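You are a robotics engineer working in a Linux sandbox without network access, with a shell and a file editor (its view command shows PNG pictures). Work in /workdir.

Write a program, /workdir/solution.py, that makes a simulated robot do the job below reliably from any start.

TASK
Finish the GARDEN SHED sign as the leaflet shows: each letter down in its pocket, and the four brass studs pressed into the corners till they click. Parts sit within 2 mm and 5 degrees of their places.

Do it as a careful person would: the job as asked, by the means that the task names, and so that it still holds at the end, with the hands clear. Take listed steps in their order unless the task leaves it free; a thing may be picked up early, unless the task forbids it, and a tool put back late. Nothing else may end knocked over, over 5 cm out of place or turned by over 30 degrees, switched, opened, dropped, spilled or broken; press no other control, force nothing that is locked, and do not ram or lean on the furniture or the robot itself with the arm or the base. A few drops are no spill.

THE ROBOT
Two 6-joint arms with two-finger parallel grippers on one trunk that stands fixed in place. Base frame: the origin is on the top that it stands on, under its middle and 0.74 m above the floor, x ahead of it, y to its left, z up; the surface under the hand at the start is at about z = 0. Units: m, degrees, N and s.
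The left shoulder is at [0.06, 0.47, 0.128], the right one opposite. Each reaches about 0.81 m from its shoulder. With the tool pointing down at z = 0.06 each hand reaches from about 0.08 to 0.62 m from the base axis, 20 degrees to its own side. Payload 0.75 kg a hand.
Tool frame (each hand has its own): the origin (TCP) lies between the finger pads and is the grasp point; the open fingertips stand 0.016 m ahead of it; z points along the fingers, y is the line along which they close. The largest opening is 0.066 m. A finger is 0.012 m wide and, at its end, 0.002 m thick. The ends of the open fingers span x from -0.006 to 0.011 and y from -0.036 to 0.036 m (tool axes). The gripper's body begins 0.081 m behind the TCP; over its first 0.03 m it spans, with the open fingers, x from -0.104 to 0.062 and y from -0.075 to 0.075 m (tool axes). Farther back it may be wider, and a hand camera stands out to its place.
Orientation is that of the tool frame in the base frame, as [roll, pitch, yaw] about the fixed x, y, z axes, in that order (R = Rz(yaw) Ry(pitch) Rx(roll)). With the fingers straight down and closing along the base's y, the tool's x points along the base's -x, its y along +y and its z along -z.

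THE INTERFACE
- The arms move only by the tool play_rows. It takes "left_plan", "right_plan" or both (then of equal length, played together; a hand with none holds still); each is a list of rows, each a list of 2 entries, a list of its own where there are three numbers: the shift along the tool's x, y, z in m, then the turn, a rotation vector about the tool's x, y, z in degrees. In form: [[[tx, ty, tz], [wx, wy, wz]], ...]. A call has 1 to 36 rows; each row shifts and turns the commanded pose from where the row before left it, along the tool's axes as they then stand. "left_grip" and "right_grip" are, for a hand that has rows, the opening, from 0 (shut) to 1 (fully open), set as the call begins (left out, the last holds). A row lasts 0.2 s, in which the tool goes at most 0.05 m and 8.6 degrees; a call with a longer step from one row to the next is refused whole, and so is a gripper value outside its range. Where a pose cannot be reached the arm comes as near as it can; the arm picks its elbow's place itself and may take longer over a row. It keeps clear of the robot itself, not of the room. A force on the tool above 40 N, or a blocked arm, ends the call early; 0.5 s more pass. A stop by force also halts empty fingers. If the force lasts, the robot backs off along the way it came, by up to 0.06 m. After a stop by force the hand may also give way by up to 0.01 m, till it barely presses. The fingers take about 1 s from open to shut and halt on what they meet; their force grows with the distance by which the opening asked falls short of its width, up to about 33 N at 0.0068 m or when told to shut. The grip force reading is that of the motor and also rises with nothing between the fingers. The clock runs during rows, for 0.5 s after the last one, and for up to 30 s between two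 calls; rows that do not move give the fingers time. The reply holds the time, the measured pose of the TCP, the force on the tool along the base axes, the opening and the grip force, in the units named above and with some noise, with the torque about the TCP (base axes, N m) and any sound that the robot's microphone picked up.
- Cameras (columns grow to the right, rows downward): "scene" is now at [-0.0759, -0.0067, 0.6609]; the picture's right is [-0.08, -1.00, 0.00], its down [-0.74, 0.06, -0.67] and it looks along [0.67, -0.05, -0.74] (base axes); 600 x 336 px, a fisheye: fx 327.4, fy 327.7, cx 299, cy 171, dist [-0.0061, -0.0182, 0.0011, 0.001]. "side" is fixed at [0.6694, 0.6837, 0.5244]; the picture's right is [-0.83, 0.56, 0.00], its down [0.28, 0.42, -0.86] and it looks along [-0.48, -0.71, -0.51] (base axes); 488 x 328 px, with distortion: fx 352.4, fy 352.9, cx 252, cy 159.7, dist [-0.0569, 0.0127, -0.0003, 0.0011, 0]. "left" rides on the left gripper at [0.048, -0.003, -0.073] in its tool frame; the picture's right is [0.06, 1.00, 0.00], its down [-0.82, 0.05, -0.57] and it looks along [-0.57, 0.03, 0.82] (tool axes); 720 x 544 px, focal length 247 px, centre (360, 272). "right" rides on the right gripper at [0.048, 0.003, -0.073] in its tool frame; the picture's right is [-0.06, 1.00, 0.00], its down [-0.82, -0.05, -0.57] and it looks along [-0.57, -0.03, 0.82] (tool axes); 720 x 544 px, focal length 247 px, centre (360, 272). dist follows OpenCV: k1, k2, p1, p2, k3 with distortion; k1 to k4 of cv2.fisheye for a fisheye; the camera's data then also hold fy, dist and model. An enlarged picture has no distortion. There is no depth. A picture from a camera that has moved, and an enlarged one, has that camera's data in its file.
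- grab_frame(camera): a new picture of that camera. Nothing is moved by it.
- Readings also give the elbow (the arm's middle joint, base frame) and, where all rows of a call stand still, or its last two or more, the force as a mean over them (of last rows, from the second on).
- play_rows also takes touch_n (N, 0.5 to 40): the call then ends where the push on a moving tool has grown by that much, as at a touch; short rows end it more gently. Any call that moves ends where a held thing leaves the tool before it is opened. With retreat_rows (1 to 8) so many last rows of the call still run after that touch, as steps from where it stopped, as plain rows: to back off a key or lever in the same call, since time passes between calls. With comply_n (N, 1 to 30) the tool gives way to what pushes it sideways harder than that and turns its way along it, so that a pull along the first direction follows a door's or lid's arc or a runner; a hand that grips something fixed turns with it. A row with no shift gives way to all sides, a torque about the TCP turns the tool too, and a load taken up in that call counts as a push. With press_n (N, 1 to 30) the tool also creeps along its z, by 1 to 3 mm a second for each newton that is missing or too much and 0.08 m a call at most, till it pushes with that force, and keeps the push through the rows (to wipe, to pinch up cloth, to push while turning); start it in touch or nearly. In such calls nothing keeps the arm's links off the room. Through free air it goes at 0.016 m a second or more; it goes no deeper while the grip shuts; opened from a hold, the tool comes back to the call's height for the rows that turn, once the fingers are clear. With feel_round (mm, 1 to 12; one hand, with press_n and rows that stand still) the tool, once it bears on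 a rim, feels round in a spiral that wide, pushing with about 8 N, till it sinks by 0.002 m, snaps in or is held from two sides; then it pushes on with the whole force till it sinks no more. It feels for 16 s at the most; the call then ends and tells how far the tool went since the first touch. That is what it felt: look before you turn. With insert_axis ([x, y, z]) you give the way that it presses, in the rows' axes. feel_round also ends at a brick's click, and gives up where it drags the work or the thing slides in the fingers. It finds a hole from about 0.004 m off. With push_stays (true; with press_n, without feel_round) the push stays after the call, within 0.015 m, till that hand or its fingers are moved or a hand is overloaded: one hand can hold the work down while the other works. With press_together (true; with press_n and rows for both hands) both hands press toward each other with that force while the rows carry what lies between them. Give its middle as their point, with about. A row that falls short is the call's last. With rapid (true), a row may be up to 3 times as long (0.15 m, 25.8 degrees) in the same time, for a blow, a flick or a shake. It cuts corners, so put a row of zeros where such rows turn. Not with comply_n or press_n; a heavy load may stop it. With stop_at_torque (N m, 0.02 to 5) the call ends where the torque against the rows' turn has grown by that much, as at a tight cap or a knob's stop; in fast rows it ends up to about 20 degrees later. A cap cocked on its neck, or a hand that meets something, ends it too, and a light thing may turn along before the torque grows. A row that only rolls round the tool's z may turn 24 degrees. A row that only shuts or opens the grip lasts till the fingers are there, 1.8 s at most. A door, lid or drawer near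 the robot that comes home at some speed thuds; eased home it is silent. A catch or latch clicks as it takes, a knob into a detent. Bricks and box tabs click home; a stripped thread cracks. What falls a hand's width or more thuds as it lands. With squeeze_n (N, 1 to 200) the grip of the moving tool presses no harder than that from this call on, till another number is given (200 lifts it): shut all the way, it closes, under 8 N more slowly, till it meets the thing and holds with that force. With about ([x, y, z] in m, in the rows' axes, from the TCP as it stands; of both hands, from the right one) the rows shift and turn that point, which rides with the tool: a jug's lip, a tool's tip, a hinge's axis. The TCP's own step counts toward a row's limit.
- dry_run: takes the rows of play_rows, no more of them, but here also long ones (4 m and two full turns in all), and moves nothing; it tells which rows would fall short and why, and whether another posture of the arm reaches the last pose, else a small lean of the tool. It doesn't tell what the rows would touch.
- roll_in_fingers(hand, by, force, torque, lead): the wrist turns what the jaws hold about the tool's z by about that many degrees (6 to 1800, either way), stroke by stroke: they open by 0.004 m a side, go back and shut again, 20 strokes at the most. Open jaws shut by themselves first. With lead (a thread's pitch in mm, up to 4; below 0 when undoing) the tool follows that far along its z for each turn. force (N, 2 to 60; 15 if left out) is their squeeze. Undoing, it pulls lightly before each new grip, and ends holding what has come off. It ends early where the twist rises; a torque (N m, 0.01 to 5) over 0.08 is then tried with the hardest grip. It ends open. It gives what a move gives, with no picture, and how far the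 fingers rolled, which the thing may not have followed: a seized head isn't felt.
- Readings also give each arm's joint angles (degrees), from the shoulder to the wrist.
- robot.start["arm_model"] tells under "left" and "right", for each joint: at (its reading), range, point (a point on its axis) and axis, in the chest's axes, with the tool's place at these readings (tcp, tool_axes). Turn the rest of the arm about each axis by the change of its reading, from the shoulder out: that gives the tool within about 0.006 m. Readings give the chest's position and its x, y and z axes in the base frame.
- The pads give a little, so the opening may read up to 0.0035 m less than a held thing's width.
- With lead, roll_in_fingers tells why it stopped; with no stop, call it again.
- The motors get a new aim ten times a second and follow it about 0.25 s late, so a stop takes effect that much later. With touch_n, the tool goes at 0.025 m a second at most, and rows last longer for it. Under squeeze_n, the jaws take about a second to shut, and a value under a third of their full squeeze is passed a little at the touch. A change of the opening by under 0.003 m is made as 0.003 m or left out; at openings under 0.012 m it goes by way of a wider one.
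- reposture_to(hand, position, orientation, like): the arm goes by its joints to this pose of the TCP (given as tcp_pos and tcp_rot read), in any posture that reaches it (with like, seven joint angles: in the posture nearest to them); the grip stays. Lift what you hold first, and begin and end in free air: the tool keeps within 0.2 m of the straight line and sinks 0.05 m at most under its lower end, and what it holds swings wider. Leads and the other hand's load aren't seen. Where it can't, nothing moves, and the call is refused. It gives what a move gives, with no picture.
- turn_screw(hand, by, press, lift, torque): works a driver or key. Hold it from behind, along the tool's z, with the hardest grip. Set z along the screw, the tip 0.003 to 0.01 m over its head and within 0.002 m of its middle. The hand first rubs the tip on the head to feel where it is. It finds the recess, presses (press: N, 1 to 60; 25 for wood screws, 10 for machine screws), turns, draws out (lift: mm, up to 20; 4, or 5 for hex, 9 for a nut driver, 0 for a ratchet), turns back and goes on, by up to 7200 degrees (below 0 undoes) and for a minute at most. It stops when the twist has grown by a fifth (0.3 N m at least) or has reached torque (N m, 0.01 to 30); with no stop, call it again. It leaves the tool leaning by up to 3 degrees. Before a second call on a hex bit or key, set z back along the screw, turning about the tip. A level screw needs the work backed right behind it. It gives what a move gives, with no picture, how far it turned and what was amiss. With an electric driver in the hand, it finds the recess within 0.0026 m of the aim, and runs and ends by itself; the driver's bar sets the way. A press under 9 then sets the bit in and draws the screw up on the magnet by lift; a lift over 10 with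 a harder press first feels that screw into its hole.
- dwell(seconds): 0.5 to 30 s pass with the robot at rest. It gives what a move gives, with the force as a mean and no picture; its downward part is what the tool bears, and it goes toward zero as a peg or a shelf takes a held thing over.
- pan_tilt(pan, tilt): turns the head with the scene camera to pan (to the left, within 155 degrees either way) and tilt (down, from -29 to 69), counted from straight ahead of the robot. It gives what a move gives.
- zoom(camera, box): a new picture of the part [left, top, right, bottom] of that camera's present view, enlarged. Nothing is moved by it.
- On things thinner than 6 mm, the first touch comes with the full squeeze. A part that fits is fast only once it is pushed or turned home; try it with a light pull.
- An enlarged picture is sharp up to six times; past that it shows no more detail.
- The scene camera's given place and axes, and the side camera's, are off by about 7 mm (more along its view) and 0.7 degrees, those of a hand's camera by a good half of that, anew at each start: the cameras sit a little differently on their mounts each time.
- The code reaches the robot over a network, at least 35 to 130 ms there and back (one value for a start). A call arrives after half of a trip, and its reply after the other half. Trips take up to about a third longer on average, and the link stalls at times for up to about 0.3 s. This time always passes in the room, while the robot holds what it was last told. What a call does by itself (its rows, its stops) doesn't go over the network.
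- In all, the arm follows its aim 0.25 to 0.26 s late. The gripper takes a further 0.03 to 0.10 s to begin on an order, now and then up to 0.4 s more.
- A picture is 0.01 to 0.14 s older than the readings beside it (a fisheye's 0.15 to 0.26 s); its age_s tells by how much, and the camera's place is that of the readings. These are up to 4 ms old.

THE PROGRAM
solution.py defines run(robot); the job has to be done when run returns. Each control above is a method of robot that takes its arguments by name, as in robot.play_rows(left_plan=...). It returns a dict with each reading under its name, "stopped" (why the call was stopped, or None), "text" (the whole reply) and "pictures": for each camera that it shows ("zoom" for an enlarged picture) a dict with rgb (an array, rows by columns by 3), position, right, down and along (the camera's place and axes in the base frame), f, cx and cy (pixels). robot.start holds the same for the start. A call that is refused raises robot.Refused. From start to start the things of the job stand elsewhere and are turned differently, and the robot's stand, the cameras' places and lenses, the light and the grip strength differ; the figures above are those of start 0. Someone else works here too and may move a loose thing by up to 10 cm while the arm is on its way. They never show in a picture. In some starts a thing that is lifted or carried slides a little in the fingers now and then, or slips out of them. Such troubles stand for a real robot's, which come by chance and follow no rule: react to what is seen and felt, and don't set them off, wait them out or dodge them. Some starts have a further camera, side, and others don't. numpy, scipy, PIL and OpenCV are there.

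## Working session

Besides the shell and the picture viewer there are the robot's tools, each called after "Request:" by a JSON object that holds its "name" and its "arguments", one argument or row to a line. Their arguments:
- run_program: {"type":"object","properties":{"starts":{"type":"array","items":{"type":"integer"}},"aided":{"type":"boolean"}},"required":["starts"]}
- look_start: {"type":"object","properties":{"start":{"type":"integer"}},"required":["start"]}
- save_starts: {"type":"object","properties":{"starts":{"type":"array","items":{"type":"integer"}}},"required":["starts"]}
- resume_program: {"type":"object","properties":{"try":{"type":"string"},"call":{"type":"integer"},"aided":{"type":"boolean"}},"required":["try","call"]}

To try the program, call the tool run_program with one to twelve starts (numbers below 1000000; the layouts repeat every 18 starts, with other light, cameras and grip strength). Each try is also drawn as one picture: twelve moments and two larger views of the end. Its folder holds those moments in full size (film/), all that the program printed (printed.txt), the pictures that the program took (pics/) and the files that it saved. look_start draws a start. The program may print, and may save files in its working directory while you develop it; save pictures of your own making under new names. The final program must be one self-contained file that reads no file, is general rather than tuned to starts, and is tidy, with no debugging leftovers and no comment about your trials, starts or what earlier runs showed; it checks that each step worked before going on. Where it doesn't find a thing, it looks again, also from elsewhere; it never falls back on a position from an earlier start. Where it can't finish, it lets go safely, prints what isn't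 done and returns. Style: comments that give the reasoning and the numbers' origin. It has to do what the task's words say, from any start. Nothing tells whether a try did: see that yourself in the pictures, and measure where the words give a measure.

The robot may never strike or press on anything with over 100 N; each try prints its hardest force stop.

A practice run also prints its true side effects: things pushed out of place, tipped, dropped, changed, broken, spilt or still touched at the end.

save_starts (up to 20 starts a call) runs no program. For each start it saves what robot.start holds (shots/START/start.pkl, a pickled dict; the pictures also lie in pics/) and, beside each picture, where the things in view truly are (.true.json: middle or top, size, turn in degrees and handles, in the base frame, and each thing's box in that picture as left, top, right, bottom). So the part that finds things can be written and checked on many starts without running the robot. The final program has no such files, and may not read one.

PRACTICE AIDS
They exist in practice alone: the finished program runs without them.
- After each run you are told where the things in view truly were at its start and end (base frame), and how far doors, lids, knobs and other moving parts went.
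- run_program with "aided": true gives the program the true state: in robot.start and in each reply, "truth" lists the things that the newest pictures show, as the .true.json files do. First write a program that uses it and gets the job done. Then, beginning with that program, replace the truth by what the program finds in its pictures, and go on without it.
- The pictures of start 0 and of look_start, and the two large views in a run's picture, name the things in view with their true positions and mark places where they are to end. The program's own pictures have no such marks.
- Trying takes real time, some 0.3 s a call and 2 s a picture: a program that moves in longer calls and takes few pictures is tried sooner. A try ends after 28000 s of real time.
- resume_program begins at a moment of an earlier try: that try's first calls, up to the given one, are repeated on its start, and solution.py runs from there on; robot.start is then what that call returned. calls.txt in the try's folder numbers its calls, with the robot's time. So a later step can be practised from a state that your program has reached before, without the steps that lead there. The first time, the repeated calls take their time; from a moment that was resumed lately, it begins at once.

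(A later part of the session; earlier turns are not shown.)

```bash
cd /workdir && cat src/a_base.py src/b_shapes.py src/c_vision.py
```

```text
"""Finish the GARDEN SHED sign: ten letters into their pockets, then four studs into the corners.

The head camera finds the plaque and the loose parts by fitting their shapes to its picture. Each
arm is calibrated on the plaque with its own camera, which then guides every grasp and insertion.
A part that cannot go in as it lies is set down and taken anew. After every part, and after any
trouble, the table is surveyed again and the work goes on from what is seen.

Lengths are in mm and angles in degrees throughout; poses are 4x4 matrices.
"""
import re

import cv2
import numpy as np
from scipy.optimize import least_squares
from scipy.spatial.transform import Rotation

X, Y, Z = 0, 1, 2


class Trouble(Exception):
    """A step did not work; the job looks again and tries anew."""


# ---------------------------------------------------------------- geometry

def turn(axis, degrees):
    """Pose(s) turned about a coordinate axis."""
    a = np.radians(degrees)
    i, j = (axis + 1) % 3, (axis + 2) % 3
    pose = np.zeros(np.shape(a) + (4, 4)) + np.eye(4)
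    pose[..., i, i] = pose[..., j, j] = np.cos(a)
    pose[..., j, i] = np.sin(a)
    pose[..., i, j] = -np.sin(a)
    return pose


def shift(x=0.0, y=0.0, z=0.0):
    pose = np.eye(4)
    pose[:3, 3] = x, y, z
    return pose


def frame(axes, origin):
    pose = shift(*origin)
    pose[:3, :3] = axes
    return pose


inv = np.linalg.inv


def carry(pose, points):
    """Points of a frame, given in the frame that holds its pose."""
    return np.asarray(points) @ pose[:3, :3].T + pose[:3, 3]


def carry_each(poses, points):
    """The same for many poses at once: [pose, point, xyz]."""
    return points @ poses[:, :3, :3].transpose(0, 2, 1) + poses[:, None, :3, 3]


def nudge(pose, step):
    """The pose shifted by step[:3] and turned about its own origin by step[3:], in outer axes."""
    spin = Rotation.from_rotvec(step[3:], degrees=True).as_matrix()
    return frame(spin @ pose[:3, :3], pose[:3, 3] + step[:3])


def gap(start, end):
    """The step that nudges start onto end."""
    spin = Rotation.from_matrix(end[:3, :3] @ start[:3, :3].T).as_rotvec(degrees=True)
    return np.r_[end[:3, 3] - start[:3, 3], spin]


def length(vectors):
    return np.linalg.norm(vectors, axis=-1)


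def unit(vectors):
    return vectors / (length(vectors)[..., None] + 1e-12)


def tilt_of(pose):
    """Angle of a frame's z axis from straight up."""
    return np.degrees(np.arccos(np.clip(pose[..., 2, 2], -1, 1)))


def heading(vector):
    return np.degrees(np.arctan2(vector[..., 1], vector[..., 0]))


def aligned(start, end):
    """The smallest turn that takes one direction into another."""
    axis = np.cross(start, end)
    angle = np.arctan2(length(axis), np.dot(start, end))
    return frame(Rotation.from_rotvec(unit(axis + [1e-9, 0, 0]) * angle).as_matrix(), (0, 0, 0))


# Tool pointing down and closing along the base's y.
DOWN = turn(Y, 180)


# ---------------------------------------------------------------- shapes

def cap_triangles(loops):
    """Triangles that fill flat outlines (holes included), cut into strips at every corner's y."""
    a = np.vstack(loops)
    b = np.vstack([np.roll(loop, -1, 0) for loop in loops])
    levels = np.unique(a[:, Y].round(6))
    triangles = []
    for low, high in zip(levels, levels[1:]):
        cut = (a[:, Y] - (low + high) / 2) * (b[:, Y] - (low + high) / 2) < 0
        slope = (b - a)[cut] / (b - a)[cut, Y, None]
        p, q = (a[cut] + slope * (y - a[cut, Y, None]) for y in (low, high))
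        order = np.argsort(p[:, X] + q[:, X])
        for i, j in zip(order[::2], order[1::2]):
            triangles += [(p[i], p[j], q[j]), (p[i], q[j], q[i])]
    return np.array(triangles)


def along(starts, ends, spacing):
    """Evenly spread points on line pieces, with the index of the piece of each."""
    counts = np.diff(np.round(np.cumsum(length(ends - starts)) / spacing), prepend=0).astype(int)
    index = np.repeat(np.arange(len(counts)), counts)
    share = np.concatenate([(np.arange(n) + 0.5) / max(n, 1) for n in counts])
    return starts[index] + share[:, None] * (ends - starts)[index], index


class Solid:
    """A body made of walls between level rings; each wall is an array [ring, corner, xyz].

    Rings run anticlockwise (clockwise round a hole) and are listed from the bottom up.
    """

    def __init__(self, walls, spacing):
        walls = [np.asarray(wall, float) for wall in walls]
        triangles = [cap_triangles([wall[end] for wall in walls]) for end in (0, -1)]
        lines = []
        for wall in walls:
            ahead = np.roll(wall, -1, 1)
            normal = unit(np.cross(ahead[1:] - wall[:-1], wall[1:] - ahead[:-1]))
            up = np.zeros_like(wall[:1]) + [0, 0, 1]
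            capped = np.concatenate([-up, normal, up])
            lines += [(wall, ahead, capped[:-1], capped[1:]),
                      (wall[:-1], wall[1:], np.roll(normal, 1, 1), normal)]
            triangles += [np.stack([wall[:-1], ahead[:-1], ahead[1:]], 2).reshape(-1, 3, 3),
                          np.stack([wall[:-1], ahead[1:], wall[1:]], 2).reshape(-1, 3, 3)]
        starts, ends, one, other = (np.vstack([line[k].reshape(-1, 3) for line in lines]) for k in range(4))
        self.points, index = along(starts, ends, spacing)
        self.tangents = unit(ends - starts)[index]
        self.faces = np.stack([one, other])[:, index]
        # A fold of over 40 degrees shows as an edge even where it is not on the outline.
        self.sharp = (one * other).sum(1)[index] < np.cos(np.radians(40))
        triangles = np.vstack(triangles)
        sides = triangles[:, 1:] - triangles[:, :1]
        self.triangles = triangles[length(np.cross(sides[:, 0], sides[:, 1])) > 1e-6]
        self.corners = np.vstack([wall.reshape(-1, 3) for wall in walls])
        self.radius = length(self.corners).max()
        self.middle = (self.corners.max(0) + self.corners.min(0)) / 2
        self.half = np.ptp(self.corners, axis=0) / 2

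    def hides(self, points, eye):
        """Which points lie behind the body as seen from the eye (all in the body's frame)."""
        rays = self.triangles - eye
        rays = rays[np.linalg.det(rays) < -1e-3] if len(rays) > 200 else rays[abs(np.linalg.det(rays)) > 1e-3]
        shares = inv(rays.transpose(0, 2, 1)) @ (points - eye).T
        beyond = 1 + 0.2 / length(points - eye)
        return ((shares.min(1) > 1e-7) & (shares.sum(1) > beyond)).any(0)

    def edges(self, eye):
        """Points and directions of the edges seen from the eye, and their colour cues (none)."""
        front = ((eye - self.points) * self.faces).sum(2) > 0
        seen = np.flatnonzero((front[0] != front[1]) | (self.sharp & front[0]))
        seen = seen[~self.hides(self.points[seen], eye)]
        return self.points[seen], self.tangents[seen], np.zeros((len(seen), 3))


def prism(loops, bottom, top, spacing):
    return Solid([[np.c_[loop, np.full(len(loop), z)] for z in (bottom, top)] for loop in loops], spacing)


def circle(radius, corners=24):
    a = np.arange(corners) * 2 * np.pi / corners
    return radius * np.c_[np.cos(a), np.sin(a)]


def rectangle(half_x, half_y):
    return np.array([(-1, -1), (1, -1), (1, 1), (-1, 1)]) * [half_x, half_y]


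def block(half_x, half_y, bottom, top):
    return prism([rectangle(half_x, half_y)], bottom, top, 6.0)


def clearance(points, placed, far=40.0, table=True):
    """Distance of points, up to far, from the table and from the boxes round placed solids."""
    flat = np.ascontiguousarray(points.reshape(-1, 3).T)
    room = np.minimum(flat[Z], far) if table else np.full(flat.shape[1], float(far))
    low, high = flat.min(1), flat.max(1)
    for solid, pose in placed:
        middle, extent = carry(pose, solid.middle), abs(pose[:3, :3]) @ solid.half + far
        if (middle + extent > low).all() and (middle - extent < high).all():
            near = np.flatnonzero(flat[Z] < middle[Z] + extent[Z])
            for axis in (X, Y):
                near = near[abs(flat[axis, near] - middle[axis]) < extent[axis]]
            out = abs(pose[:3, :3].T @ (flat[:, near] - middle[:, None])) - solid.half[:, None]
            room[near] = np.minimum(room[near], np.linalg.norm(out.clip(0), axis=0) + np.minimum(out.max(0), 0))
    return room.reshape(points.shape[:-1])


def underside(name, pose):
    """How far a part turned like this reaches below its origin."""
    return -(pose[..., 2, :3] @ SHAPES[name].corners.T).min(-1)


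def standing(name, pose, seat):
    """How far each corner of a part is from where it would be at a seat, in the seat's axes."""
    return carry(inv(seat) @ pose, SHAPES[name].corners) - SHAPES[name].corners


# Letters are 34 x 46 x 18 with strokes 9 wide; outlines as measured in close pictures.
OUTLINES = {
    'A': [[(0, 0), (9, 0), (9, 13), (25, 13), (25, 0), (34, 0), (34, 36), (24, 46), (10, 46), (0, 36)],
          [(9, 22), (9, 33), (13, 37), (21, 37), (25, 33), (25, 22)]],
    'D': [[(0, 0), (24, 0), (34, 10), (34, 36), (24, 46), (0, 46)],
          [(9, 9), (9, 37), (21, 37), (25, 33), (25, 13), (21, 9)]],
    'E': [[(0, 0), (34, 0), (34, 9), (9, 9), (9, 18.5), (27, 18.5), (27, 27.5), (9, 27.5), (9, 37),
           (34, 37), (34, 46), (0, 46)]],
    'G': [[(7, 0), (27, 0), (34, 7), (34, 26), (17, 26), (17, 18), (25, 18), (25, 9), (9, 9), (9, 37),
           (34, 37), (34, 42), (30, 46), (7, 46), (0, 39), (0, 7)]],
    'H': [[(0, 0), (9, 0), (9, 18.5), (25, 18.5), (25, 0), (34, 0), (34, 46), (25, 46), (25, 27.5),
           (9, 27.5), (9, 46), (0, 46)]],
    'N': [[(0, 0), (9, 0), (9, 29), (25, 0), (34, 0), (34, 46), (25, 46), (25, 17), (9, 46), (0, 46)]],
    'R': [[(0, 0), (9, 0), (9, 17), (16, 17), (24, 0), (34, 0), (26, 18), (34, 24), (34, 39), (27, 46), (0, 46)],
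          [(9, 26), (9, 37), (25, 37), (25, 26)]],
    'S': [[(4, 0), (27, 0), (34, 7), (34, 22), (28.5, 27.5), (9, 27.5), (9, 37), (34, 37), (34, 42), (30, 46),
           (7, 46), (0, 39), (0, 24), (5.5, 18.5), (25, 18.5), (25, 9), (0, 9), (0, 4)]],
}
OUTLINES = {name: [np.subtract(loop, (17.0, 23.0)) for loop in loops] for name, loops in OUTLINES.items()}
HALF_TURNS = np.array([np.eye(4), turn(X, 180), turn(Y, 180), turn(Z, 180)])
# Half turns after which a letter is the same, and those after which it shows its back but looks the same.
SAME = {name: turn(Z, np.array([0, 180] if name in 'HNS' else [0])) for name in OUTLINES}
FLIPS = {'A': turn(Y, 180), 'H': turn(Y, 180), 'D': turn(X, 180), 'E': turn(X, 180)}
LOOKALIKES = {name: [*same, *(same @ FLIPS[name] if name in FLIPS else [])] for name, same in SAME.items()}
SAME['stud'] = turn(Z, np.arange(0, 360, 10))

# The stud as (radius, height) from the tip of its peg to the top of its dome; its origin is
# the middle of the head's straight part, where the fingers take it.
STUD_PROFILE = [(3, -10.5), (4, -9.5), (4, -4), (9, -4), (9, 3.9), (8.15, 5.8), (6.25, 7.2), (3, 8)]

SHAPES = {name: prism(loops, -9, 9, 2.0) for name, loops in OUTLINES.items()}
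SHAPES['stud'] = Solid([[np.c_[circle(r, 32), np.full(32, z)] for r, z in STUD_PROFILE]], 1.0)
BOARD = block(130, 80, -17, 0)

# The plaque's origin is the middle of its top face; x runs along the text, y up the sign.
PLAQUE_TOP, BOARD_TOP = 27.0, 17.0
POCKET_DEPTH, POCKET_PLAY = 7.0, 0.35
POCKETS = [(name, shift(43 * (i - (len(word) - 1) / 2), y))
           for word, y in (('GARDEN', 24), ('SHED', -48)) for i, name in enumerate(word)]
HOLES = [shift(x, y) for y in (52, -74) for x in (-148, 148)]
HOLE_RADIUS = 4.25


class Plaque(Solid):
    """Known by the borders between its green face and what is redder: pockets, holes, gold line."""

    def __init__(self):
        arch = [(90 * np.cos(a), 72 + 22 * np.sin(a)) for a in np.linspace(0, np.pi, 9)]
        outline = np.array([(-168, -94), (168, -94), (168, 72), *arch, (-168, 72)])
        super().__init__([[np.c_[outline, np.full(len(outline), z)] for z in (-PLAQUE_TOP, 0)]], 4.0)
        lines = []  # start, end, spacing, outward offset; the green lies to the right
        for name, place in POCKETS:
            for loop in OUTLINES[name]:
                lines.append((loop + place[:2, 3], np.roll(loop, -1, 0) + place[:2, 3], 3.0, POCKET_PLAY))
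        for place in HOLES:
            loop = circle(HOLE_RADIUS + 0.03) + place[:2, 3]
            lines.append((loop, np.roll(loop, -1, 0), 1.0, 0))
        # The gold line runs 4.0 to 5.9 in from the rim; only its straight stretches are used.
        a = np.array([(-161, -94), (168, -87), (161, 72), (-95, 72), (-168, 65)], float)
        b = np.array([(161, -94), (168, 65), (95, 72), (-161, 72), (-168, -87)], float)
        lines += [(a, b, 3.0, -4.0), (b, a, 3.0, 5.9)]
        marks, directions = [], []
        for starts, ends, spacing, offset in lines:
            points, index = along(starts, ends, spacing)
            tangents = unit(ends - starts)[index]
            marks.append(points + offset * tangents[:, ::-1] * [1, -1])
            directions.append(tangents)
        self.marks, self.directions = (np.pad(np.vstack(v), ((0, 0), (0, 1))) for v in (marks, directions))

    def edges(self, eye):
        return self.marks, self.directions, np.zeros_like(self.marks) + [-2.0, 2.0, 0]


PLAQUE = Plaque()
# Its body and its arch, as things to keep clear of.
PLAQUE_BLOCKS = [(block(168, 83, -PLAQUE_TOP, 0), shift(y=-11)), (block(80, 11, -PLAQUE_TOP, 0), shift(y=83))]
# Where each part ends, in the plaque's frame, and how deep it is in by then.
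PLACES = ([(name, place @ shift(z=9 - POCKET_DEPTH)) for name, place in POCKETS]
          + [('stud', place @ shift(z=4)) for place in HOLES])
STUDS = [k for k, (name, _) in enumerate(PLACES) if name == 'stud']
DEPTHS = {name: POCKET_DEPTH for name in OUTLINES} | {'stud': 6.5}


def finger(side, rings, spacing):
    """One finger (side +1 or -1) from rings of (z, x from, x to, inner y, outer y), fingers shut."""
    wall = [[(x0, y0, z), (x1, y0, z), (x1, y1, z), (x0, y1, z)] for z, x0, x1, y0, y1 in rings]
    return Solid([np.array(wall)[:, ::side] * [1, side, 1]], spacing)


# Fingers in the tool frame, measured in the hand cameras' pictures: the wedge at the end exactly,
# the whole finger with 1 mm to spare, as something that hides what lies behind it.
TIP_Z, TIP_X = 16.0, 3.3
TIP_RINGS = [(-20, -14.65, 15.35, 3.6, 18.1), (TIP_Z, -1.7, 8.3, 0, 1.5)]
FINGER_RINGS = [(-70, -34, 34, 6, 30), (-44, -24.5, 33, 5, 30), (-36, -21.5, 19.5, 4.4, 26.5),
                (TIP_Z + 1, -2.2, 9, -0.8, 2)]
TIPS = {side: finger(side, TIP_RINGS, 1.0) for side in (1, -1)}
FINGERS = {side: finger(side, FINGER_RINGS, 4.0) for side in (1, -1)}
WIDEST = 66.0


def jaws(shapes, opening, tool=np.eye(4)):
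    return [(solid, tool @ shift(y=side * opening / 2)) for side, solid in shapes.items()]


# ---------------------------------------------------------------- fitting shapes to pictures

# Relative changes of red, green and blue -> brightness and two colour differences. Colour counts
# double, because shadows change the brightness alone.
CONTRAST = np.array([[1 / 3, 2, 0], [1 / 3, -2, 2], [1 / 3, 0, -2]], np.float32)
# Relative change per pixel at which an edge counts half; about three times the pictures' grain.
FAINT = 0.03
# A shape that is truly there finds 0.7 to 0.95 of its edges in a picture, a wrong one about 0.5.
GOOD = 0.6


def camera_pose(picture):
    axes = np.array([picture['right'], picture['down'], picture['along']]).T
    return frame(Rotation.from_matrix(axes).as_matrix(), 1000 * np.array(picture['position']))


class View:
    """A pinhole picture with the pose of its camera (x right, y down, z along the view)."""

    def __init__(self, picture, pose, grey=None):
        self.grey = grey
        self.rgb = np.asarray(picture['rgb'], np.float32)
        self.size = np.array(self.rgb.shape[1::-1])
        self.f = float(picture['f'])
        self.centre = np.array([picture['cx'], picture['cy']]) - 0.5
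        self.pose = pose
        self.levels = {}

    @property
    def eye(self):
        return self.pose[:3, 3]

    def local(self, points):
        return (np.asarray(points) - self.eye) @ self.pose[:3, :3]

    def project(self, points):
        v = self.local(points)
        return self.f * v[..., :2] / np.maximum(v[..., 2:], 1.0) + self.centre

    def shows(self, points, margin=4):
        uv = self.project(points)
        return (self.local(points)[..., Z] > 20) & ((uv > margin) & (uv < self.size - 1 - margin)).all(-1)

    def scale(self, point):
        """Pixels per mm at a point."""
        return self.f / max(self.local(point)[Z], 20.0)

    def colours_at(self, points, hidden=()):
        """The colours at those of some points that the picture shows."""
        u, v = self.project(points[self.shows(points)]).astype(int).T
        return self.rgb[v, u][shadow(self, hidden)[v, u] == 0]

    def tints(self):
        """Brightness, redness and yellowness of each pixel, against the table's grey."""
        if 'tints' not in self.levels:
            logs = np.log((cv2.GaussianBlur(self.rgb, (0, 0), 0.9) + 8) / (self.grey + 8))
            self.levels['tints'] = (logs @ CONTRAST * [1, 0.5, 0.5]).astype(np.float32)
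        return self.levels['tints']

    def slopes(self, level):
        """Relative change of each colour along the columns and rows, at 1 / 2**level size."""
        if level not in self.levels:
            image = self.rgb
            for _ in range(level):
                image = cv2.pyrDown(image)
            base = cv2.GaussianBlur(image, (0, 0), 5) + 12
            image = cv2.GaussianBlur(image, (0, 0), 0.7)
            self.levels[level] = [cv2.Sobel(image, -1, *order, scale=1 / 8) / base for order in ((1, 0), (0, 1))]
        return self.levels[level]

    def strength(self, pixels, normals, cues, level):
        """How strong an edge with these normals is at pixels [point, try, uv].

        A point with a cue answers only to that change of colour along its normal.
        """
        where = (pixels / 2 ** level).astype(np.float32)
        du, dv = (cv2.remap(slope, where, None, cv2.INTER_LINEAR) for slope in self.slopes(level))
        nu, nv = normals.astype(np.float32).T[:, :, None, None]
        across, lengthwise = du * nu + dv * nv, dv * nu - du * nv
        cued = (across * cues[:, None].astype(np.float32)).sum(2)
        plain = length(across @ CONTRAST)
        return np.maximum(np.where(cues.any(1)[:, None], cued, plain) - 0.6 * length(lengthwise @ CONTRAST), 0)


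def paint(mask, triangles, value):
    for triangle in np.round(16 * np.clip(triangles, -1e4, 1e4)).astype(np.int32):
        cv2.fillConvexPoly(mask, triangle, value, shift=4)
    return mask


def shadow(view, placed):
    """Mask of the pixels that placed solids cover."""
    mask = np.zeros(view.rgb.shape[:2], np.uint8)
    for solid, pose in placed:
        triangles = carry(pose, solid.triangles)
        paint(mask, view.project(triangles[(view.local(triangles)[..., Z] > 5).all(1)]), 1)
    return mask


def mosaic(tiles, pose):
    """One view made of enlarged pictures that were all taken from the same pose."""
    f = max(tile['f'] for tile in tiles)
    corners = np.array([(np.array([(0, 0), tile['rgb'].shape[1::-1]]) - (tile['cx'], tile['cy'])) * f / tile['f']
                        for tile in tiles])
    centre = -corners[:, 0].min(0)
    width, height = (corners[:, 1].max(0) + centre).astype(int)
    rgb = np.zeros((height, width, 3), np.uint8)
    for tile, corner in zip(tiles, corners[:, 0]):
        k = f / tile['f']
        placing = np.c_[k * np.eye(2), corner + centre + (k - 1) / 2]
        cv2.warpAffine(np.ascontiguousarray(tile['rgb'], np.uint8), placing, (width, height), rgb,
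                       cv2.INTER_LINEAR, cv2.BORDER_TRANSPARENT)
    return View({'rgb': rgb, 'f': f, 'cx': centre[0], 'cy': centre[1]}, pose)


class Outline:
    """The edges that a group of solids shows in one view, kept in the group's frame."""

    def __init__(self, view, pieces, pose, blockers=(), most=500):
        eye = carry(inv(pose), view.eye)
        found = []
        for solid, place in pieces:
            points, tangents, cues = solid.edges(carry(inv(place), eye))
            found.append((carry(place, points), tangents @ place[:3, :3].T, cues))
        points, tangents, cues = (np.vstack(part) for part in zip(*found))
        world = carry(pose, points)
        keep = np.flatnonzero(view.shows(world))
        others = [(solid, pose @ place) for solid, place in pieces] if len(pieces) > 1 else []
        for solid, place in [*blockers, *others]:
            rays = unit(world[keep] - view.eye)
            near = length(np.cross(rays, place[:3, 3] - view.eye)) < solid.radius
            if near.any():
                back = inv(place)
                near[near] = solid.hides(carry(back, world[keep[near]]), carry(back, view.eye))
                keep = keep[~near]
        keep = keep[np.linspace(0, len(keep) - 1, min(most, len(keep))).astype(int)]
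        self.view, self.points, self.tangents, self.cues = view, points[keep], tangents[keep], cues[keep]

    def __len__(self):
        return len(self.points)

    def drawn(self, pose):
        """World points, their pixels and the picture normals (to the right of the tangents)."""
        world = carry(pose, self.points)
        pixels = self.view.project(world)
        run = unit(self.view.project(world + 0.1 * self.tangents @ pose[:3, :3].T) - pixels)
        return world, pixels, run[:, ::-1] * [-1, 1]

    def measure(self, pose, spread):
        """Per point: pixels to the picture's edge nearby, trust in it (0..1), and its Jacobian."""
        view = self.view
        world, pixels, normals = self.drawn(pose)
        level = int(np.clip(np.log2(spread / 1.2), 0, 3))
        reach = int(2.5 * spread / 2 ** level) + 2
        steps = np.arange(-reach, reach + 1.0) * 2 ** level
        s = view.strength(pixels[:, None] + steps[:, None] * normals[:, None], normals, self.cues, level)
        before, middle, after = s[:, :-2], s[:, 1:-1], s[:, 2:]
        peak = (middle > before) & (middle >= after)
        # The top of a parabola through three samples places a peak between them.
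        between = 0.5 * (after - before) / np.maximum(2 * middle - before - after, 1e-9)
        offsets = steps[1:-1] + 2 ** level * peak * between
        weights = peak * middle ** 2 / (middle ** 2 + FAINT ** 2) * np.exp(-0.5 * (offsets / spread) ** 2)
        total = weights.sum(1)
        push = np.c_[view.f * normals, -((pixels - view.centre) * normals).sum(1)]
        push = push / view.local(world)[:, 2:] @ view.pose[:3, :3].T
        jacobian = np.c_[push, np.radians(np.cross(world - pose[:3, 3], push))]
        return (weights * offsets).sum(1) / (total + 1e-9), np.minimum(total, 1), jacobian


class Fit:
    """Pose at which a group of solids lies best on the edges of some views.

    pieces: (solid, pose in the group's frame); blockers: (solid, world pose) that may hide them;
    doubt: how far the guess may be off along and about the world's axes; slack: how far (mm) the
    edges may be from where they are drawn at first.
    """

    def __init__(self, views, pieces, guess, doubt, slack, blockers=(), start=None):
        self.pose = guess if start is None else start
        self.score, self.count = 0.0, 0  # the share of its edge points that were found, and their number
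        prior = np.diag(1 / np.square(doubt, dtype=float))
        # Of something large, the part right under the camera sets the scale.
        scales = [view.scale(self.pose[:3, 3]) if pieces[0][0].radius < 100 else
                  view.f / abs(view.eye[Z] - self.pose[2, 3]) for view in views]
        while True:
            outlines = [Outline(view, pieces, self.pose, blockers) for view in views]
            used = [(o, max(slack * k, 0.9)) for o, k in zip(outlines, scales) if len(o) > 5]
            if not used:
                return
            for _ in range(3):
                normal, pull, trusts = prior.copy(), prior @ gap(self.pose, guess), []
                for outline, spread in used:
                    offsets, trust, jacobian = outline.measure(self.pose, spread)
                    # Neighbouring points err together, so about four of them count as one.
                    weighted = jacobian.T * (trust / (trust + 0.2) / (4 * spread ** 2))
                    normal += weighted @ jacobian
                    pull += weighted @ offsets
                    trusts.append(trust)
                self.pose = nudge(self.pose, np.linalg.solve(normal, pull))
            if slack <= 0.25 or slack * max(scales) <= 0.9:
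                break
            slack = max(slack * 0.6, 0.25)
        trust = np.concatenate(trusts)
        self.score, self.count = trust.mean(), len(trust)


def slide(view, pieces, guess, reach, blockers=(), grain=1.5):
    """The guess moved across the view, by up to reach, to where its edges find most support."""
    outline = Outline(view, pieces, guess, blockers, most=150)
    if len(outline) < 6:
        return guess, 0.0
    world, pixels, normals = outline.drawn(guess)
    scale = view.scale(world.mean(0))
    level = int(np.clip(np.round(np.log2(grain * scale / 1.5)), 0, 3))
    steps = np.arange(-reach, reach + 0.01, max(grain, reach / 20))
    moves = np.stack(np.meshgrid(steps, steps), -1).reshape(-1, 2)
    moves = moves[length(moves) <= reach + 0.01]
    nearness = view.f / view.local(world)[:, Z]
    s = view.strength(pixels[:, None] + moves * nearness[:, None, None], normals, outline.cues, level)
    support = (s / (s + 2 * FAINT)).mean(0) * (1 - 0.15 * (length(moves) / reach) ** 2)
    best = support.argmax()
    return shift(*view.pose[:3, :2] @ moves[best]) @ guess, support[best]
```

```bash
cd /workdir && cat src/d_recognise.py src/e_scene.py
```

```text
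# ---------------------------------------------------------------- telling what a thing is

# Each stuff as ranges of brightness, redness (red over green) and yellowness (green over blue),
# all as logarithms relative to the table's grey, so that light and colour cast drop out.
STUFFS = {
    'cream': [(-0.9, 9), (-0.04, 0.19), (0.09, 0.35)],
    'paper': [(0.1, 9), (-0.03, 0.12), (0.03, 0.2)],
    'wood': [(-1.2, 9), (0.13, 0.4), (0.33, 0.62)],
    'brass': [(-2.2, 9), (0.05, 0.7), (0.72, 9)],
    'green': [(-2, 9), (-9, -0.1), (0.08, 9)],
    'blue': [(-2, 9), (-9, -0.12), (-9, -0.08)],
}


def stuff(view, name):
    """Mask of the pixels that have a stuff's colour."""
    low, high = np.array(STUFFS[name]).T
    mask = cv2.inRange(view.tints(), low, high) > 0
    # Where the picture is burnt out it shows no tint any more. That happens to pale things, and
    # to flat brass that mirrors the lamp, which keeps only a seam of its colour.
    bright, red, yellow = np.moveaxis(view.tints(), 2, 0)
    burnt = (bright > np.where(view.rgb[..., 0] > 226, 0.17, 0.3)) & (red < 0.12)
    if name in ('cream', 'paper'):
        mask |= burnt & (yellow < 0.3)
    elif name == 'brass':
        mask |= burnt & (cv2.dilate(mask.astype(np.uint8), disc(4 * view.f / view.eye[Z])) > 0)
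    return mask.astype(np.uint8)


def disc(radius):
    return cv2.getStructuringElement(cv2.MORPH_ELLIPSE, (2 * int(radius) + 1,) * 2)


class Gallery:
    """Small drawings of every letter from 200 directions (14 degrees apart), to match a view with.

    A drawing has three layers: the silhouette, and the edges as the cosine and sine of twice their
    direction, so that edges which cross cancel and edges which run together add up.
    """
    CELL, CELLS, PLAY = 2.5, 28, 3

    def __init__(self):
        height = np.linspace(-1, 1, 200)
        around = np.arange(200) * np.pi * (3 - 5 ** 0.5)
        directions = np.c_[np.sqrt(1 - height ** 2)[:, None] * np.c_[np.cos(around), np.sin(around)], height]
        self.turns = [aligned(direction, [0, 0, -1]) for direction in directions]
        drawings = np.array([self.draw(SHAPES[name], spin) for name in OUTLINES for spin in self.turns])
        self.drawings = unit(drawings.reshape(len(drawings), -1))

    def draw(self, solid, spin):
        size = int(self.CELL * self.CELLS)
        points, tangents, _ = solid.edges(-1e4 * spin[2, :3])
        u, v = np.round(carry(spin, points)[:, :2] + (size - 1) / 2).astype(int).T
        run = carry(spin, tangents) @ [1, 1j, 0]
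        edges = np.zeros((size, size), complex)
        np.add.at(edges, (v, u), 2 * run ** 2 / (abs(run) + 1e-6))
        fill = paint(np.zeros((size, size), np.float32), carry(spin, solid.triangles)[..., :2] + (size - 1) / 2, 1)
        layers = np.dstack([0.35 * (fill - cv2.GaussianBlur(fill, (0, 0), 4)), edges.real, edges.imag])
        return cv2.resize(cv2.GaussianBlur(layers.astype(np.float32), (0, 0), 1.2), (self.CELLS,) * 2,
                          interpolation=cv2.INTER_AREA)

    def guesses(self, view, point, cream):
        """For each letter its likeliest poses near a point, as (match, name, pose), best first."""
        # Look straight at the point, 1 mm to a pixel.
        ray = view.local(point)
        aim = aligned([0, 0, 1], unit(ray))
        mm = np.arange(-50, 50.5)
        grid = np.dstack([*np.meshgrid(mm, mm), np.zeros((101, 101))])
        pixels = view.project(point + grid @ (view.pose @ aim)[:3, :3].T).astype(np.float32)
        image = cv2.GaussianBlur(np.dstack([view.rgb, cream.astype(np.float32)]), (0, 0), 0.35 * view.scale(point))
        patch = cv2.remap(image, pixels, None, cv2.INTER_LINEAR, borderMode=cv2.BORDER_REPLICATE)
        logs = np.log(patch[..., :3] + 12) @ CONTRAST
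        slopes = cv2.Sobel(logs, -1, 1, 0, scale=1 / 8) + 1j * cv2.Sobel(logs, -1, 0, 1, scale=1 / 8)
        edges = -(slopes ** 2).sum(2)
        edges *= (cv2.dilate(patch[..., 3], disc(2)) + 0.2) / (abs(edges) + (2 * FAINT) ** 2)
        layers = np.dstack([2 * patch[..., 3], edges.real, edges.imag]).astype(np.float32)
        layers = cv2.GaussianBlur(layers, (0, 0), 1.2)

        size = self.CELLS + 2 * self.PLAY
        moves = np.argwhere(disc(self.PLAY))
        rolls = np.arange(0, 360, 10)
        windows = []
        for roll in rolls:
            axes = self.CELL * turn(Z, roll)[:2, :2]
            turned = cv2.warpAffine(layers, np.c_[axes, 50 - axes.sum(1) * (size - 1) / 2], (size, size),
                                    flags=cv2.INTER_LINEAR | cv2.WARP_INVERSE_MAP)
            turned[..., 1:] = turned[..., 1:] @ turn(Z, 2 * roll)[:2, :2]
            windows += [turned[v:v + self.CELLS, u:u + self.CELLS].ravel() for u, v in moves]
        matches = (self.drawings @ np.array(windows).T).reshape(len(OUTLINES), len(self.turns), len(rolls), -1)
        found = []
        for name, match in zip(OUTLINES, matches):
            best = match.max(2)
            kept = []
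            for way, roll in zip(*np.unravel_index(np.argsort(-best, None)[:150], best.shape)):
                move = self.CELL * (moves[match[way, roll].argmax()] - self.PLAY)
                pose = view.pose @ shift(*ray) @ aim @ turn(Z, rolls[roll]) @ shift(*move) @ self.turns[way]
                if len(kept) < 4 and all(length(gap(other, pose @ same)[3:]) > 25
                                         for other in kept for same in LOOKALIKES[name]):
                    kept.append(pose)
                    found.append((best[way, roll], name, pose))
        return sorted(found, key=lambda guess: -guess[0])


# A wide search for edges pulls in from farther off; a narrow one keeps close edges apart.
LETTER_SLACKS = 2.5, 1.4


def alone(name):
    return [(SHAPES[name], np.eye(4))]


def colour_of(view, name):
    """Mask of a part's colour, without the thin seams where two other colours blend."""
    return cv2.morphologyEx(stuff(view, 'brass' if name == 'stud' else 'cream'), cv2.MORPH_OPEN, disc(2))


def merit(view, name, fit, colour):
    """How well a fit explains a view: edges found against edges missed, and outline against colour."""
    inside = shadow(view, [(SHAPES[name], fit.pose)])
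    rim = cv2.dilate(inside, disc(4 * view.scale(fit.pose[:3, 3]))) - inside
    # Brass mirrors its surroundings along its outline, so colour that is missing there says little.
    wrong = (rim & colour).sum() + (inside > colour).sum() * (0.3 if name == 'stud' else 1)
    return (fit.score - 0.6) * fit.count / 100 - 2 * wrong / max(inside.sum(), 1)


def which_letter(gallery, view, point, names, blockers, colour):
    """Fits of the named letters near a point, as (merit, name, fit), best first."""
    def fitted(name, pose, slack):
        fit = Fit([view], alone(name), pose, [6, 6, 6, 12, 12, 12], slack, blockers)
        return merit(view, name, fit, colour), name, fit

    guesses = [guess for guess in gallery.guesses(view, point, colour) if guess[1] in names]
    found = [fitted(name, pose, slack) for match, name, pose in guesses[:12] if match >= 0.7 * guesses[0][0]
             for slack in LETTER_SLACKS]
    found.sort(key=lambda entry: -entry[0])
    # All letters fill the same box, and a wrong one may have found that box better than the right one.
    for _, name, fit in found[1:12]:
        if name != found[0][1]:
            poses = found[0][2].pose @ HALF_TURNS
            found.append(fitted(name, min(poses, key=lambda pose: length(gap(pose, fit.pose))), 1))
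    return sorted(found, key=lambda entry: -entry[0])


# A stud comes to rest upright, on its dome, on peg and rim (48 degrees by its profile) or on its side.
STUD_RESTS = ([np.eye(4), turn(Y, 180)]
              + [turn(Z, way) @ turn(Y, tilt) for tilt in (48, 90) for way in range(0, 360, 30)])


def stud_fits(view, point, blockers):
    """For each way that a stud rests, its fit near a point and that fit's merit."""
    colour = colour_of(view, 'stud')
    found = []
    for rest in STUD_RESTS:
        guess = shift(*point) @ rest
        start = slide(view, alone('stud'), guess, 3.5, blockers, grain=0.7)[0]
        fit = Fit([view], alone('stud'), guess, [4, 4, 4, 1, 1, 15], 0.8, blockers, start)
        found.append((merit(view, 'stud', fit, colour), fit))
    return found


# ---------------------------------------------------------------- what lies where

# The stretch of the table that the arms can work on, as a chart with 2 mm cells.
CELL = 2.0
CHART = np.dstack(np.meshgrid(np.arange(0, 680, CELL), np.arange(-620, 504, CELL), indexing='ij'))
# The head camera's mast, its round foot (as an octagon) and the arms' pedestals.
ROBOT = ([(block(95, 75, 0, 700), shift(-85)), (block(28, 40, 0, 700), np.eye(4))]
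         + [(block(52, 22, 0, 20), turn(Z, way)) for way in range(0, 180, 45)]
         + [(block(95, 95, 0, 170), shift(60, y)) for y in (470, -470)])


def chart(view, mask, height):
    """A view's mask laid out on the table, as if all in it were at one height."""
    points = np.dstack([CHART, np.full(CHART.shape[:2], height)])
    return cv2.remap(mask, view.project(points).astype(np.float32), None, cv2.INTER_NEAREST) * view.shows(points)


def patches(view, name, height, least):
    """The chart's points in each patch of a stuff that is over least mm² large, largest first."""
    mask = cv2.morphologyEx(chart(view, stuff(view, name), height), cv2.MORPH_OPEN, disc(1))
    count, labels, stats, _ = cv2.connectedComponentsWithStats(cv2.morphologyEx(mask, cv2.MORPH_CLOSE, disc(2)))
    areas = stats[:, cv2.CC_STAT_AREA] * CELL ** 2
    return [CHART[labels == k] for k in sorted(range(1, count), key=lambda k: -areas[k]) if areas[k] > least]


def footprint(points, height):
    """Pose (x along the longer side) and half sizes of the smallest rectangle round points."""
    (x, y), sides, angle = cv2.minAreaRect(points.astype(np.float32))
    return shift(x, y, height) @ turn(Z, angle + 90 * (sides[0] < sides[1])), np.sort(sides)[::-1] / 2


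def blobs(view, mask, height, width, least):
    """Points where a mask is dense over about this width, densest first."""
    density = cv2.GaussianBlur(chart(view, mask, height).astype(np.float32), (0, 0), width / 4 / CELL)
    peaks = (density > least) & (density >= cv2.dilate(density, disc(width / 2 / CELL)))
    points = []
    for point in CHART[peaks][np.argsort(-density[peaks])]:
        if all(length(point - other[:2]) > width / 2 for other in points):
            points.append(np.r_[point, height])
    return points


def levelled(pose, height=None):
    """The pose laid level, with its heading kept."""
    x, y, z = pose[:3, 3]
    return shift(x, y, z if height is None else height) @ turn(Z, heading(pose[:3, 0]))


class Part:
    """A loose letter or stud; it is sure once it is beyond doubt what it is and how it lies."""

    def __init__(self, name, pose, sure=False):
        self.name, self.pose, self.sure = name, pose, sure

    @property
    def point(self):
        return self.pose[:3, 3]


class Scene:
    """The things on the table, as last seen."""

    def __init__(self, robot):
        self.robot = robot
        self.gallery = Gallery()
        self.eye = None  # pose of the head camera
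        self.plaque = None
        self.boards, self.bystanders = [], []
        self.parts = []
        self.filled, self.clicked = set(), set()  # indices of PLACES

    def seated(self):
        """The parts in the plaque, in its frame."""
        return [(SHAPES[PLACES[k][0]], PLACES[k][1]) for k in self.filled]

    def sign(self):
        return [(PLAQUE, np.eye(4))] + self.seated()

    def supports(self):
        return self.boards + [(solid, self.plaque @ place) for solid, place in PLAQUE_BLOCKS + self.seated()]

    def loose(self, but=None):
        return [(SHAPES[part.name], part.pose) for part in self.parts if part is not but]

    def solids(self, but=None):
        return self.supports() + self.loose(but) + self.bystanders + ROBOT

    def wanted(self):
        return [name for k, (name, _) in enumerate(PLACES) if k not in self.filled]

    def done(self, k):
        return k in self.filled and (k in self.clicked or PLACES[k][0] != 'stud')

    def socket(self, name, pose):
        """The empty place that a part at this pose has sunk into, and its seat there (or None)."""
        for k, (other, place) in enumerate(PLACES):
            for seat in place @ SAME[name] if other == name and k not in self.filled else ():
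                off = gap(self.plaque @ seat, pose)
                if length(off[:2]) < 3 and off[Z] < 4.5 and length(off[3:]) < 12:
                    return k, seat

    def covering(self, places):
        """The loose parts that lie in the way of one of some places."""
        points = np.vstack([carry(self.plaque @ PLACES[k][1], SHAPES[PLACES[k][0]].points) for k in places])
        return [part for part in self.parts
                if clearance(points, [(SHAPES[part.name], part.pose)], table=False).min() < 4]

    def bare(self, room, but=None):
        """Points of the table with this much room all round."""
        points = np.array([(x, y, 0) for x in range(100, 550, 15) for y in range(-390, 391, 15)])
        return points[clearance(points + [0, 0, 8], self.solids(but), room, table=False) >= room]

    def overview(self):
        """Enlarged pictures of the head camera, joined into one view of the whole chart."""
        if self.eye is None:
            # From here the head's picture reaches from the robot's foot to the leaflet.
            self.robot.pan_tilt(pan=0, tilt=56)
        whole = self.robot.grab_frame(camera='scene')['pictures']['scene']
        size = np.array(whole['rgb'].shape[1::-1])
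        tiles = []
        for y in (340, -340, 0):
            # In a fisheye the distance from the picture's centre goes with the angle off its axis.
            ray = carry(inv(camera_pose(whole)), [290, y, 0])
            middle = [whole['cx'], whole['cy']] + whole['f'] * unit(ray[:2]) * np.arctan2(length(ray[:2]), ray[Z])
            half = whole['f'] * np.array([0.25, 0.31])
            box = np.r_[np.maximum(middle - half, 0), np.minimum(middle + half, size)].round()
            tiles.append(self.robot.zoom(camera='scene', box=box.tolist())['pictures']['zoom'])
        return mosaic(tiles, camera_pose(whole) if self.eye is None else self.eye)

    def survey(self, view):
        """Bring everything up to date from the head camera's view."""
        # The strip between the arms' pedestals is mostly bare table.
        strip = np.array([(x, y, 0) for x in (100, 130) for y in range(-320, 321, 20)])
        view.grey = np.median(view.colours_at(strip), 0)
        self.find_plaque(view)
        self.find_furniture(view)
        # An empty place shows over 0.6 of the plaque's green and wood, a filled one under 0.25.
        plain = stuff(view, 'green') | stuff(view, 'wood')
        masks = [shadow(view, [(SHAPES[name], self.plaque @ place)]) for name, place in PLACES]
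        taken = {k for k, mask in enumerate(masks) if (mask & plain).sum() <= 0.42 * mask.sum()}
        self.filled &= taken
        self.parts = [part for part in self.parts if part.name == 'stud' or self.still_there(view, part)]
        self.find_parts(view)
        for k in taken - self.filled:
            if not self.covering([k]):
                self.parts.append(Part(PLACES[k][0], self.plaque @ PLACES[k][1]))

    def find_plaque(self, view):
        green = patches(view, 'green', PLAQUE_TOP, 15000)
        if not green:
            raise Trouble('the plaque is not in sight')
        pieces = self.sign()
        rough = footprint(green[0], PLAQUE_TOP)[0]
        tilt = 2 if self.eye is None else 0.1
        fits = [Fit([view], pieces, guess, [15, 15, 8 * tilt, tilt, tilt, 3], 3.5,
                    start=slide(view, pieces, guess, 22, grain=2)[0])
                for guess in rough @ turn(Z, np.array([0, -2.5, 2.5, 180, 177.5, 182.5]))]
        best = max(fits, key=lambda fit: fit.score)
        if best.score < 0.5:
            raise Trouble('the plaque is not plain to see')
        self.plaque = levelled(best.pose, PLAQUE_TOP)
        if self.eye is None:
            # The camera's given pose is a little off; the plaque lies level at a known height.
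            self.eye = view.pose = self.plaque @ inv(best.pose) @ view.pose

    def find_furniture(self, view):
        self.boards, self.bystanders = [], []
        for points in patches(view, 'wood', BOARD_TOP, 15000):
            guess = footprint(points, BOARD_TOP)[0]
            fit = Fit([view], [(BOARD, np.eye(4))], guess, [8, 8, 0.01, 0.01, 0.01, 2], 6, self.loose())
            self.boards.append((BOARD, fit.pose))
        for points in patches(view, 'blue', 15, 2000):
            # Cloth, with folds up to 30 high; strips follow its outline better than one box.
            for strip in np.array_split(points, 8):
                self.bystanders.append((block(*np.ptp(strip, axis=0) / 2 + 1, 0, 30),
                                        shift(*(strip.min(0) + strip.max(0)) / 2)))
        for points in patches(view, 'paper', 0, 12000)[:1]:
            # The leaflet, 420 wide and 330 tall, leans back by 36 degrees from its foot.
            foot = np.median([points[points[:, Y] == y, X].min() for y in np.unique(points[:, Y])])
            middle = np.percentile(points[abs(points[:, X] - foot - 25) < 15, Y], [2, 98]).mean()
            self.bystanders.append((block(6, 215, -5, 335), shift(foot, middle) @ turn(Y, 36)))

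    def blockers(self, but=None):
        """What may hide a loose part."""
        return self.supports() + self.loose(but)

    def still_there(self, view, part):
        fit = Fit([view], alone(part.name), part.pose, [4, 4, 1, 2, 2, 3], 2.5, self.blockers(part))
        return fit.score > GOOD and length(gap(part.pose, fit.pose)) < 6

    def rest(self, name, pose, eye):
        """A pose moved along the line of sight to where the part touches what it lies on."""
        steps = unit(pose[:3, 3] - eye) * np.arange(-35, 35, 0.25)[:, None]
        points = carry(pose, SHAPES[name].points) + steps[:, None]
        misfit = abs(clearance(points, self.supports()).min(1)) + 0.04 * length(steps)
        if tilt_of(pose) > 15:
            # What leans or stands most likely has its foot on the table.
            misfit += np.minimum(abs(points[..., Z].min(1)), 3)
        return shift(*steps[misfit.argmin()]) @ pose

    def letter_from(self, view, name, fit):
        """The pose of a fitted letter: on its support, and with its front the likelier way."""
        pose = fit.pose
        if name in FLIPS:
            # A letter that stands on its side has slid off a board and turned its front away from it.
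            faces = carry(pose, [(0, 0, -9), (0, 0, 9)]) * [1, 1, 0] + [0, 0, 8]
            away = unit(np.diff(clearance(faces, self.boards, 80, table=False)))[0]
            if pose[2, 2] + 0.15 * away < 0:
                pose = pose @ FLIPS[name]
        if self.socket(name, pose):
            return pose
        return self.rest(name, levelled(pose) if tilt_of(pose) < 7 else pose, view.eye)

    def strangers(self, view, name, hidden=(), but=None):
        """Where a view shows a part's colour that no known thing accounts for."""
        known = self.loose(but) + [(solid, self.plaque @ place) for solid, place in self.seated()] + self.bystanders
        margin = 4 * view.f / view.eye[Z]
        colour = colour_of(view, name) & (1 - cv2.dilate(shadow(view, [*known, *hidden]), disc(margin)))
        return blobs(view, colour, 12, 18, 0.42) if name == 'stud' else blobs(view, colour, 24, 44, 0.3)

    def find_parts(self, view, hidden=()):
        """Add the parts in a view that aren't known yet."""
        names = set(self.wanted()) - {'stud'}
        tried = []
        while names:
            # Letters that lie close together make one blob; each one found uncovers the next.
            points = [point for point in self.strangers(view, 'A', hidden)
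                      if all(length(point - other) > 8 for other in tried)]
            if not points or len(tried) > 24:
                break
            tried.append(points[0])
            blockers = [*self.blockers(), *hidden]
            found = which_letter(self.gallery, view, points[0], names, blockers, colour_of(view, 'A'))
            if found and found[0][2].score > 0.45:
                best, name, fit = found[0]
                pose = self.letter_from(view, name, fit)
                rival = max([other[0] for other in found if other[1] != name], default=-9)
                # Only a letter that lies flat on the table or a board is taken on trust from afar.
                flat = tilt_of(pose) < 1 and pose[Z, 3] < BOARD_TOP + 11 and not self.socket(name, pose)
                if all(length(part.point - pose[:3, 3]) > 17 for part in self.parts):
                    self.parts.append(Part(name, pose, flat and fit.score > GOOD and best > rival + 0.15))
        self.parts += [Part('stud', shift(*point)) for point in self.strangers(view, 'stud', hidden)]
```

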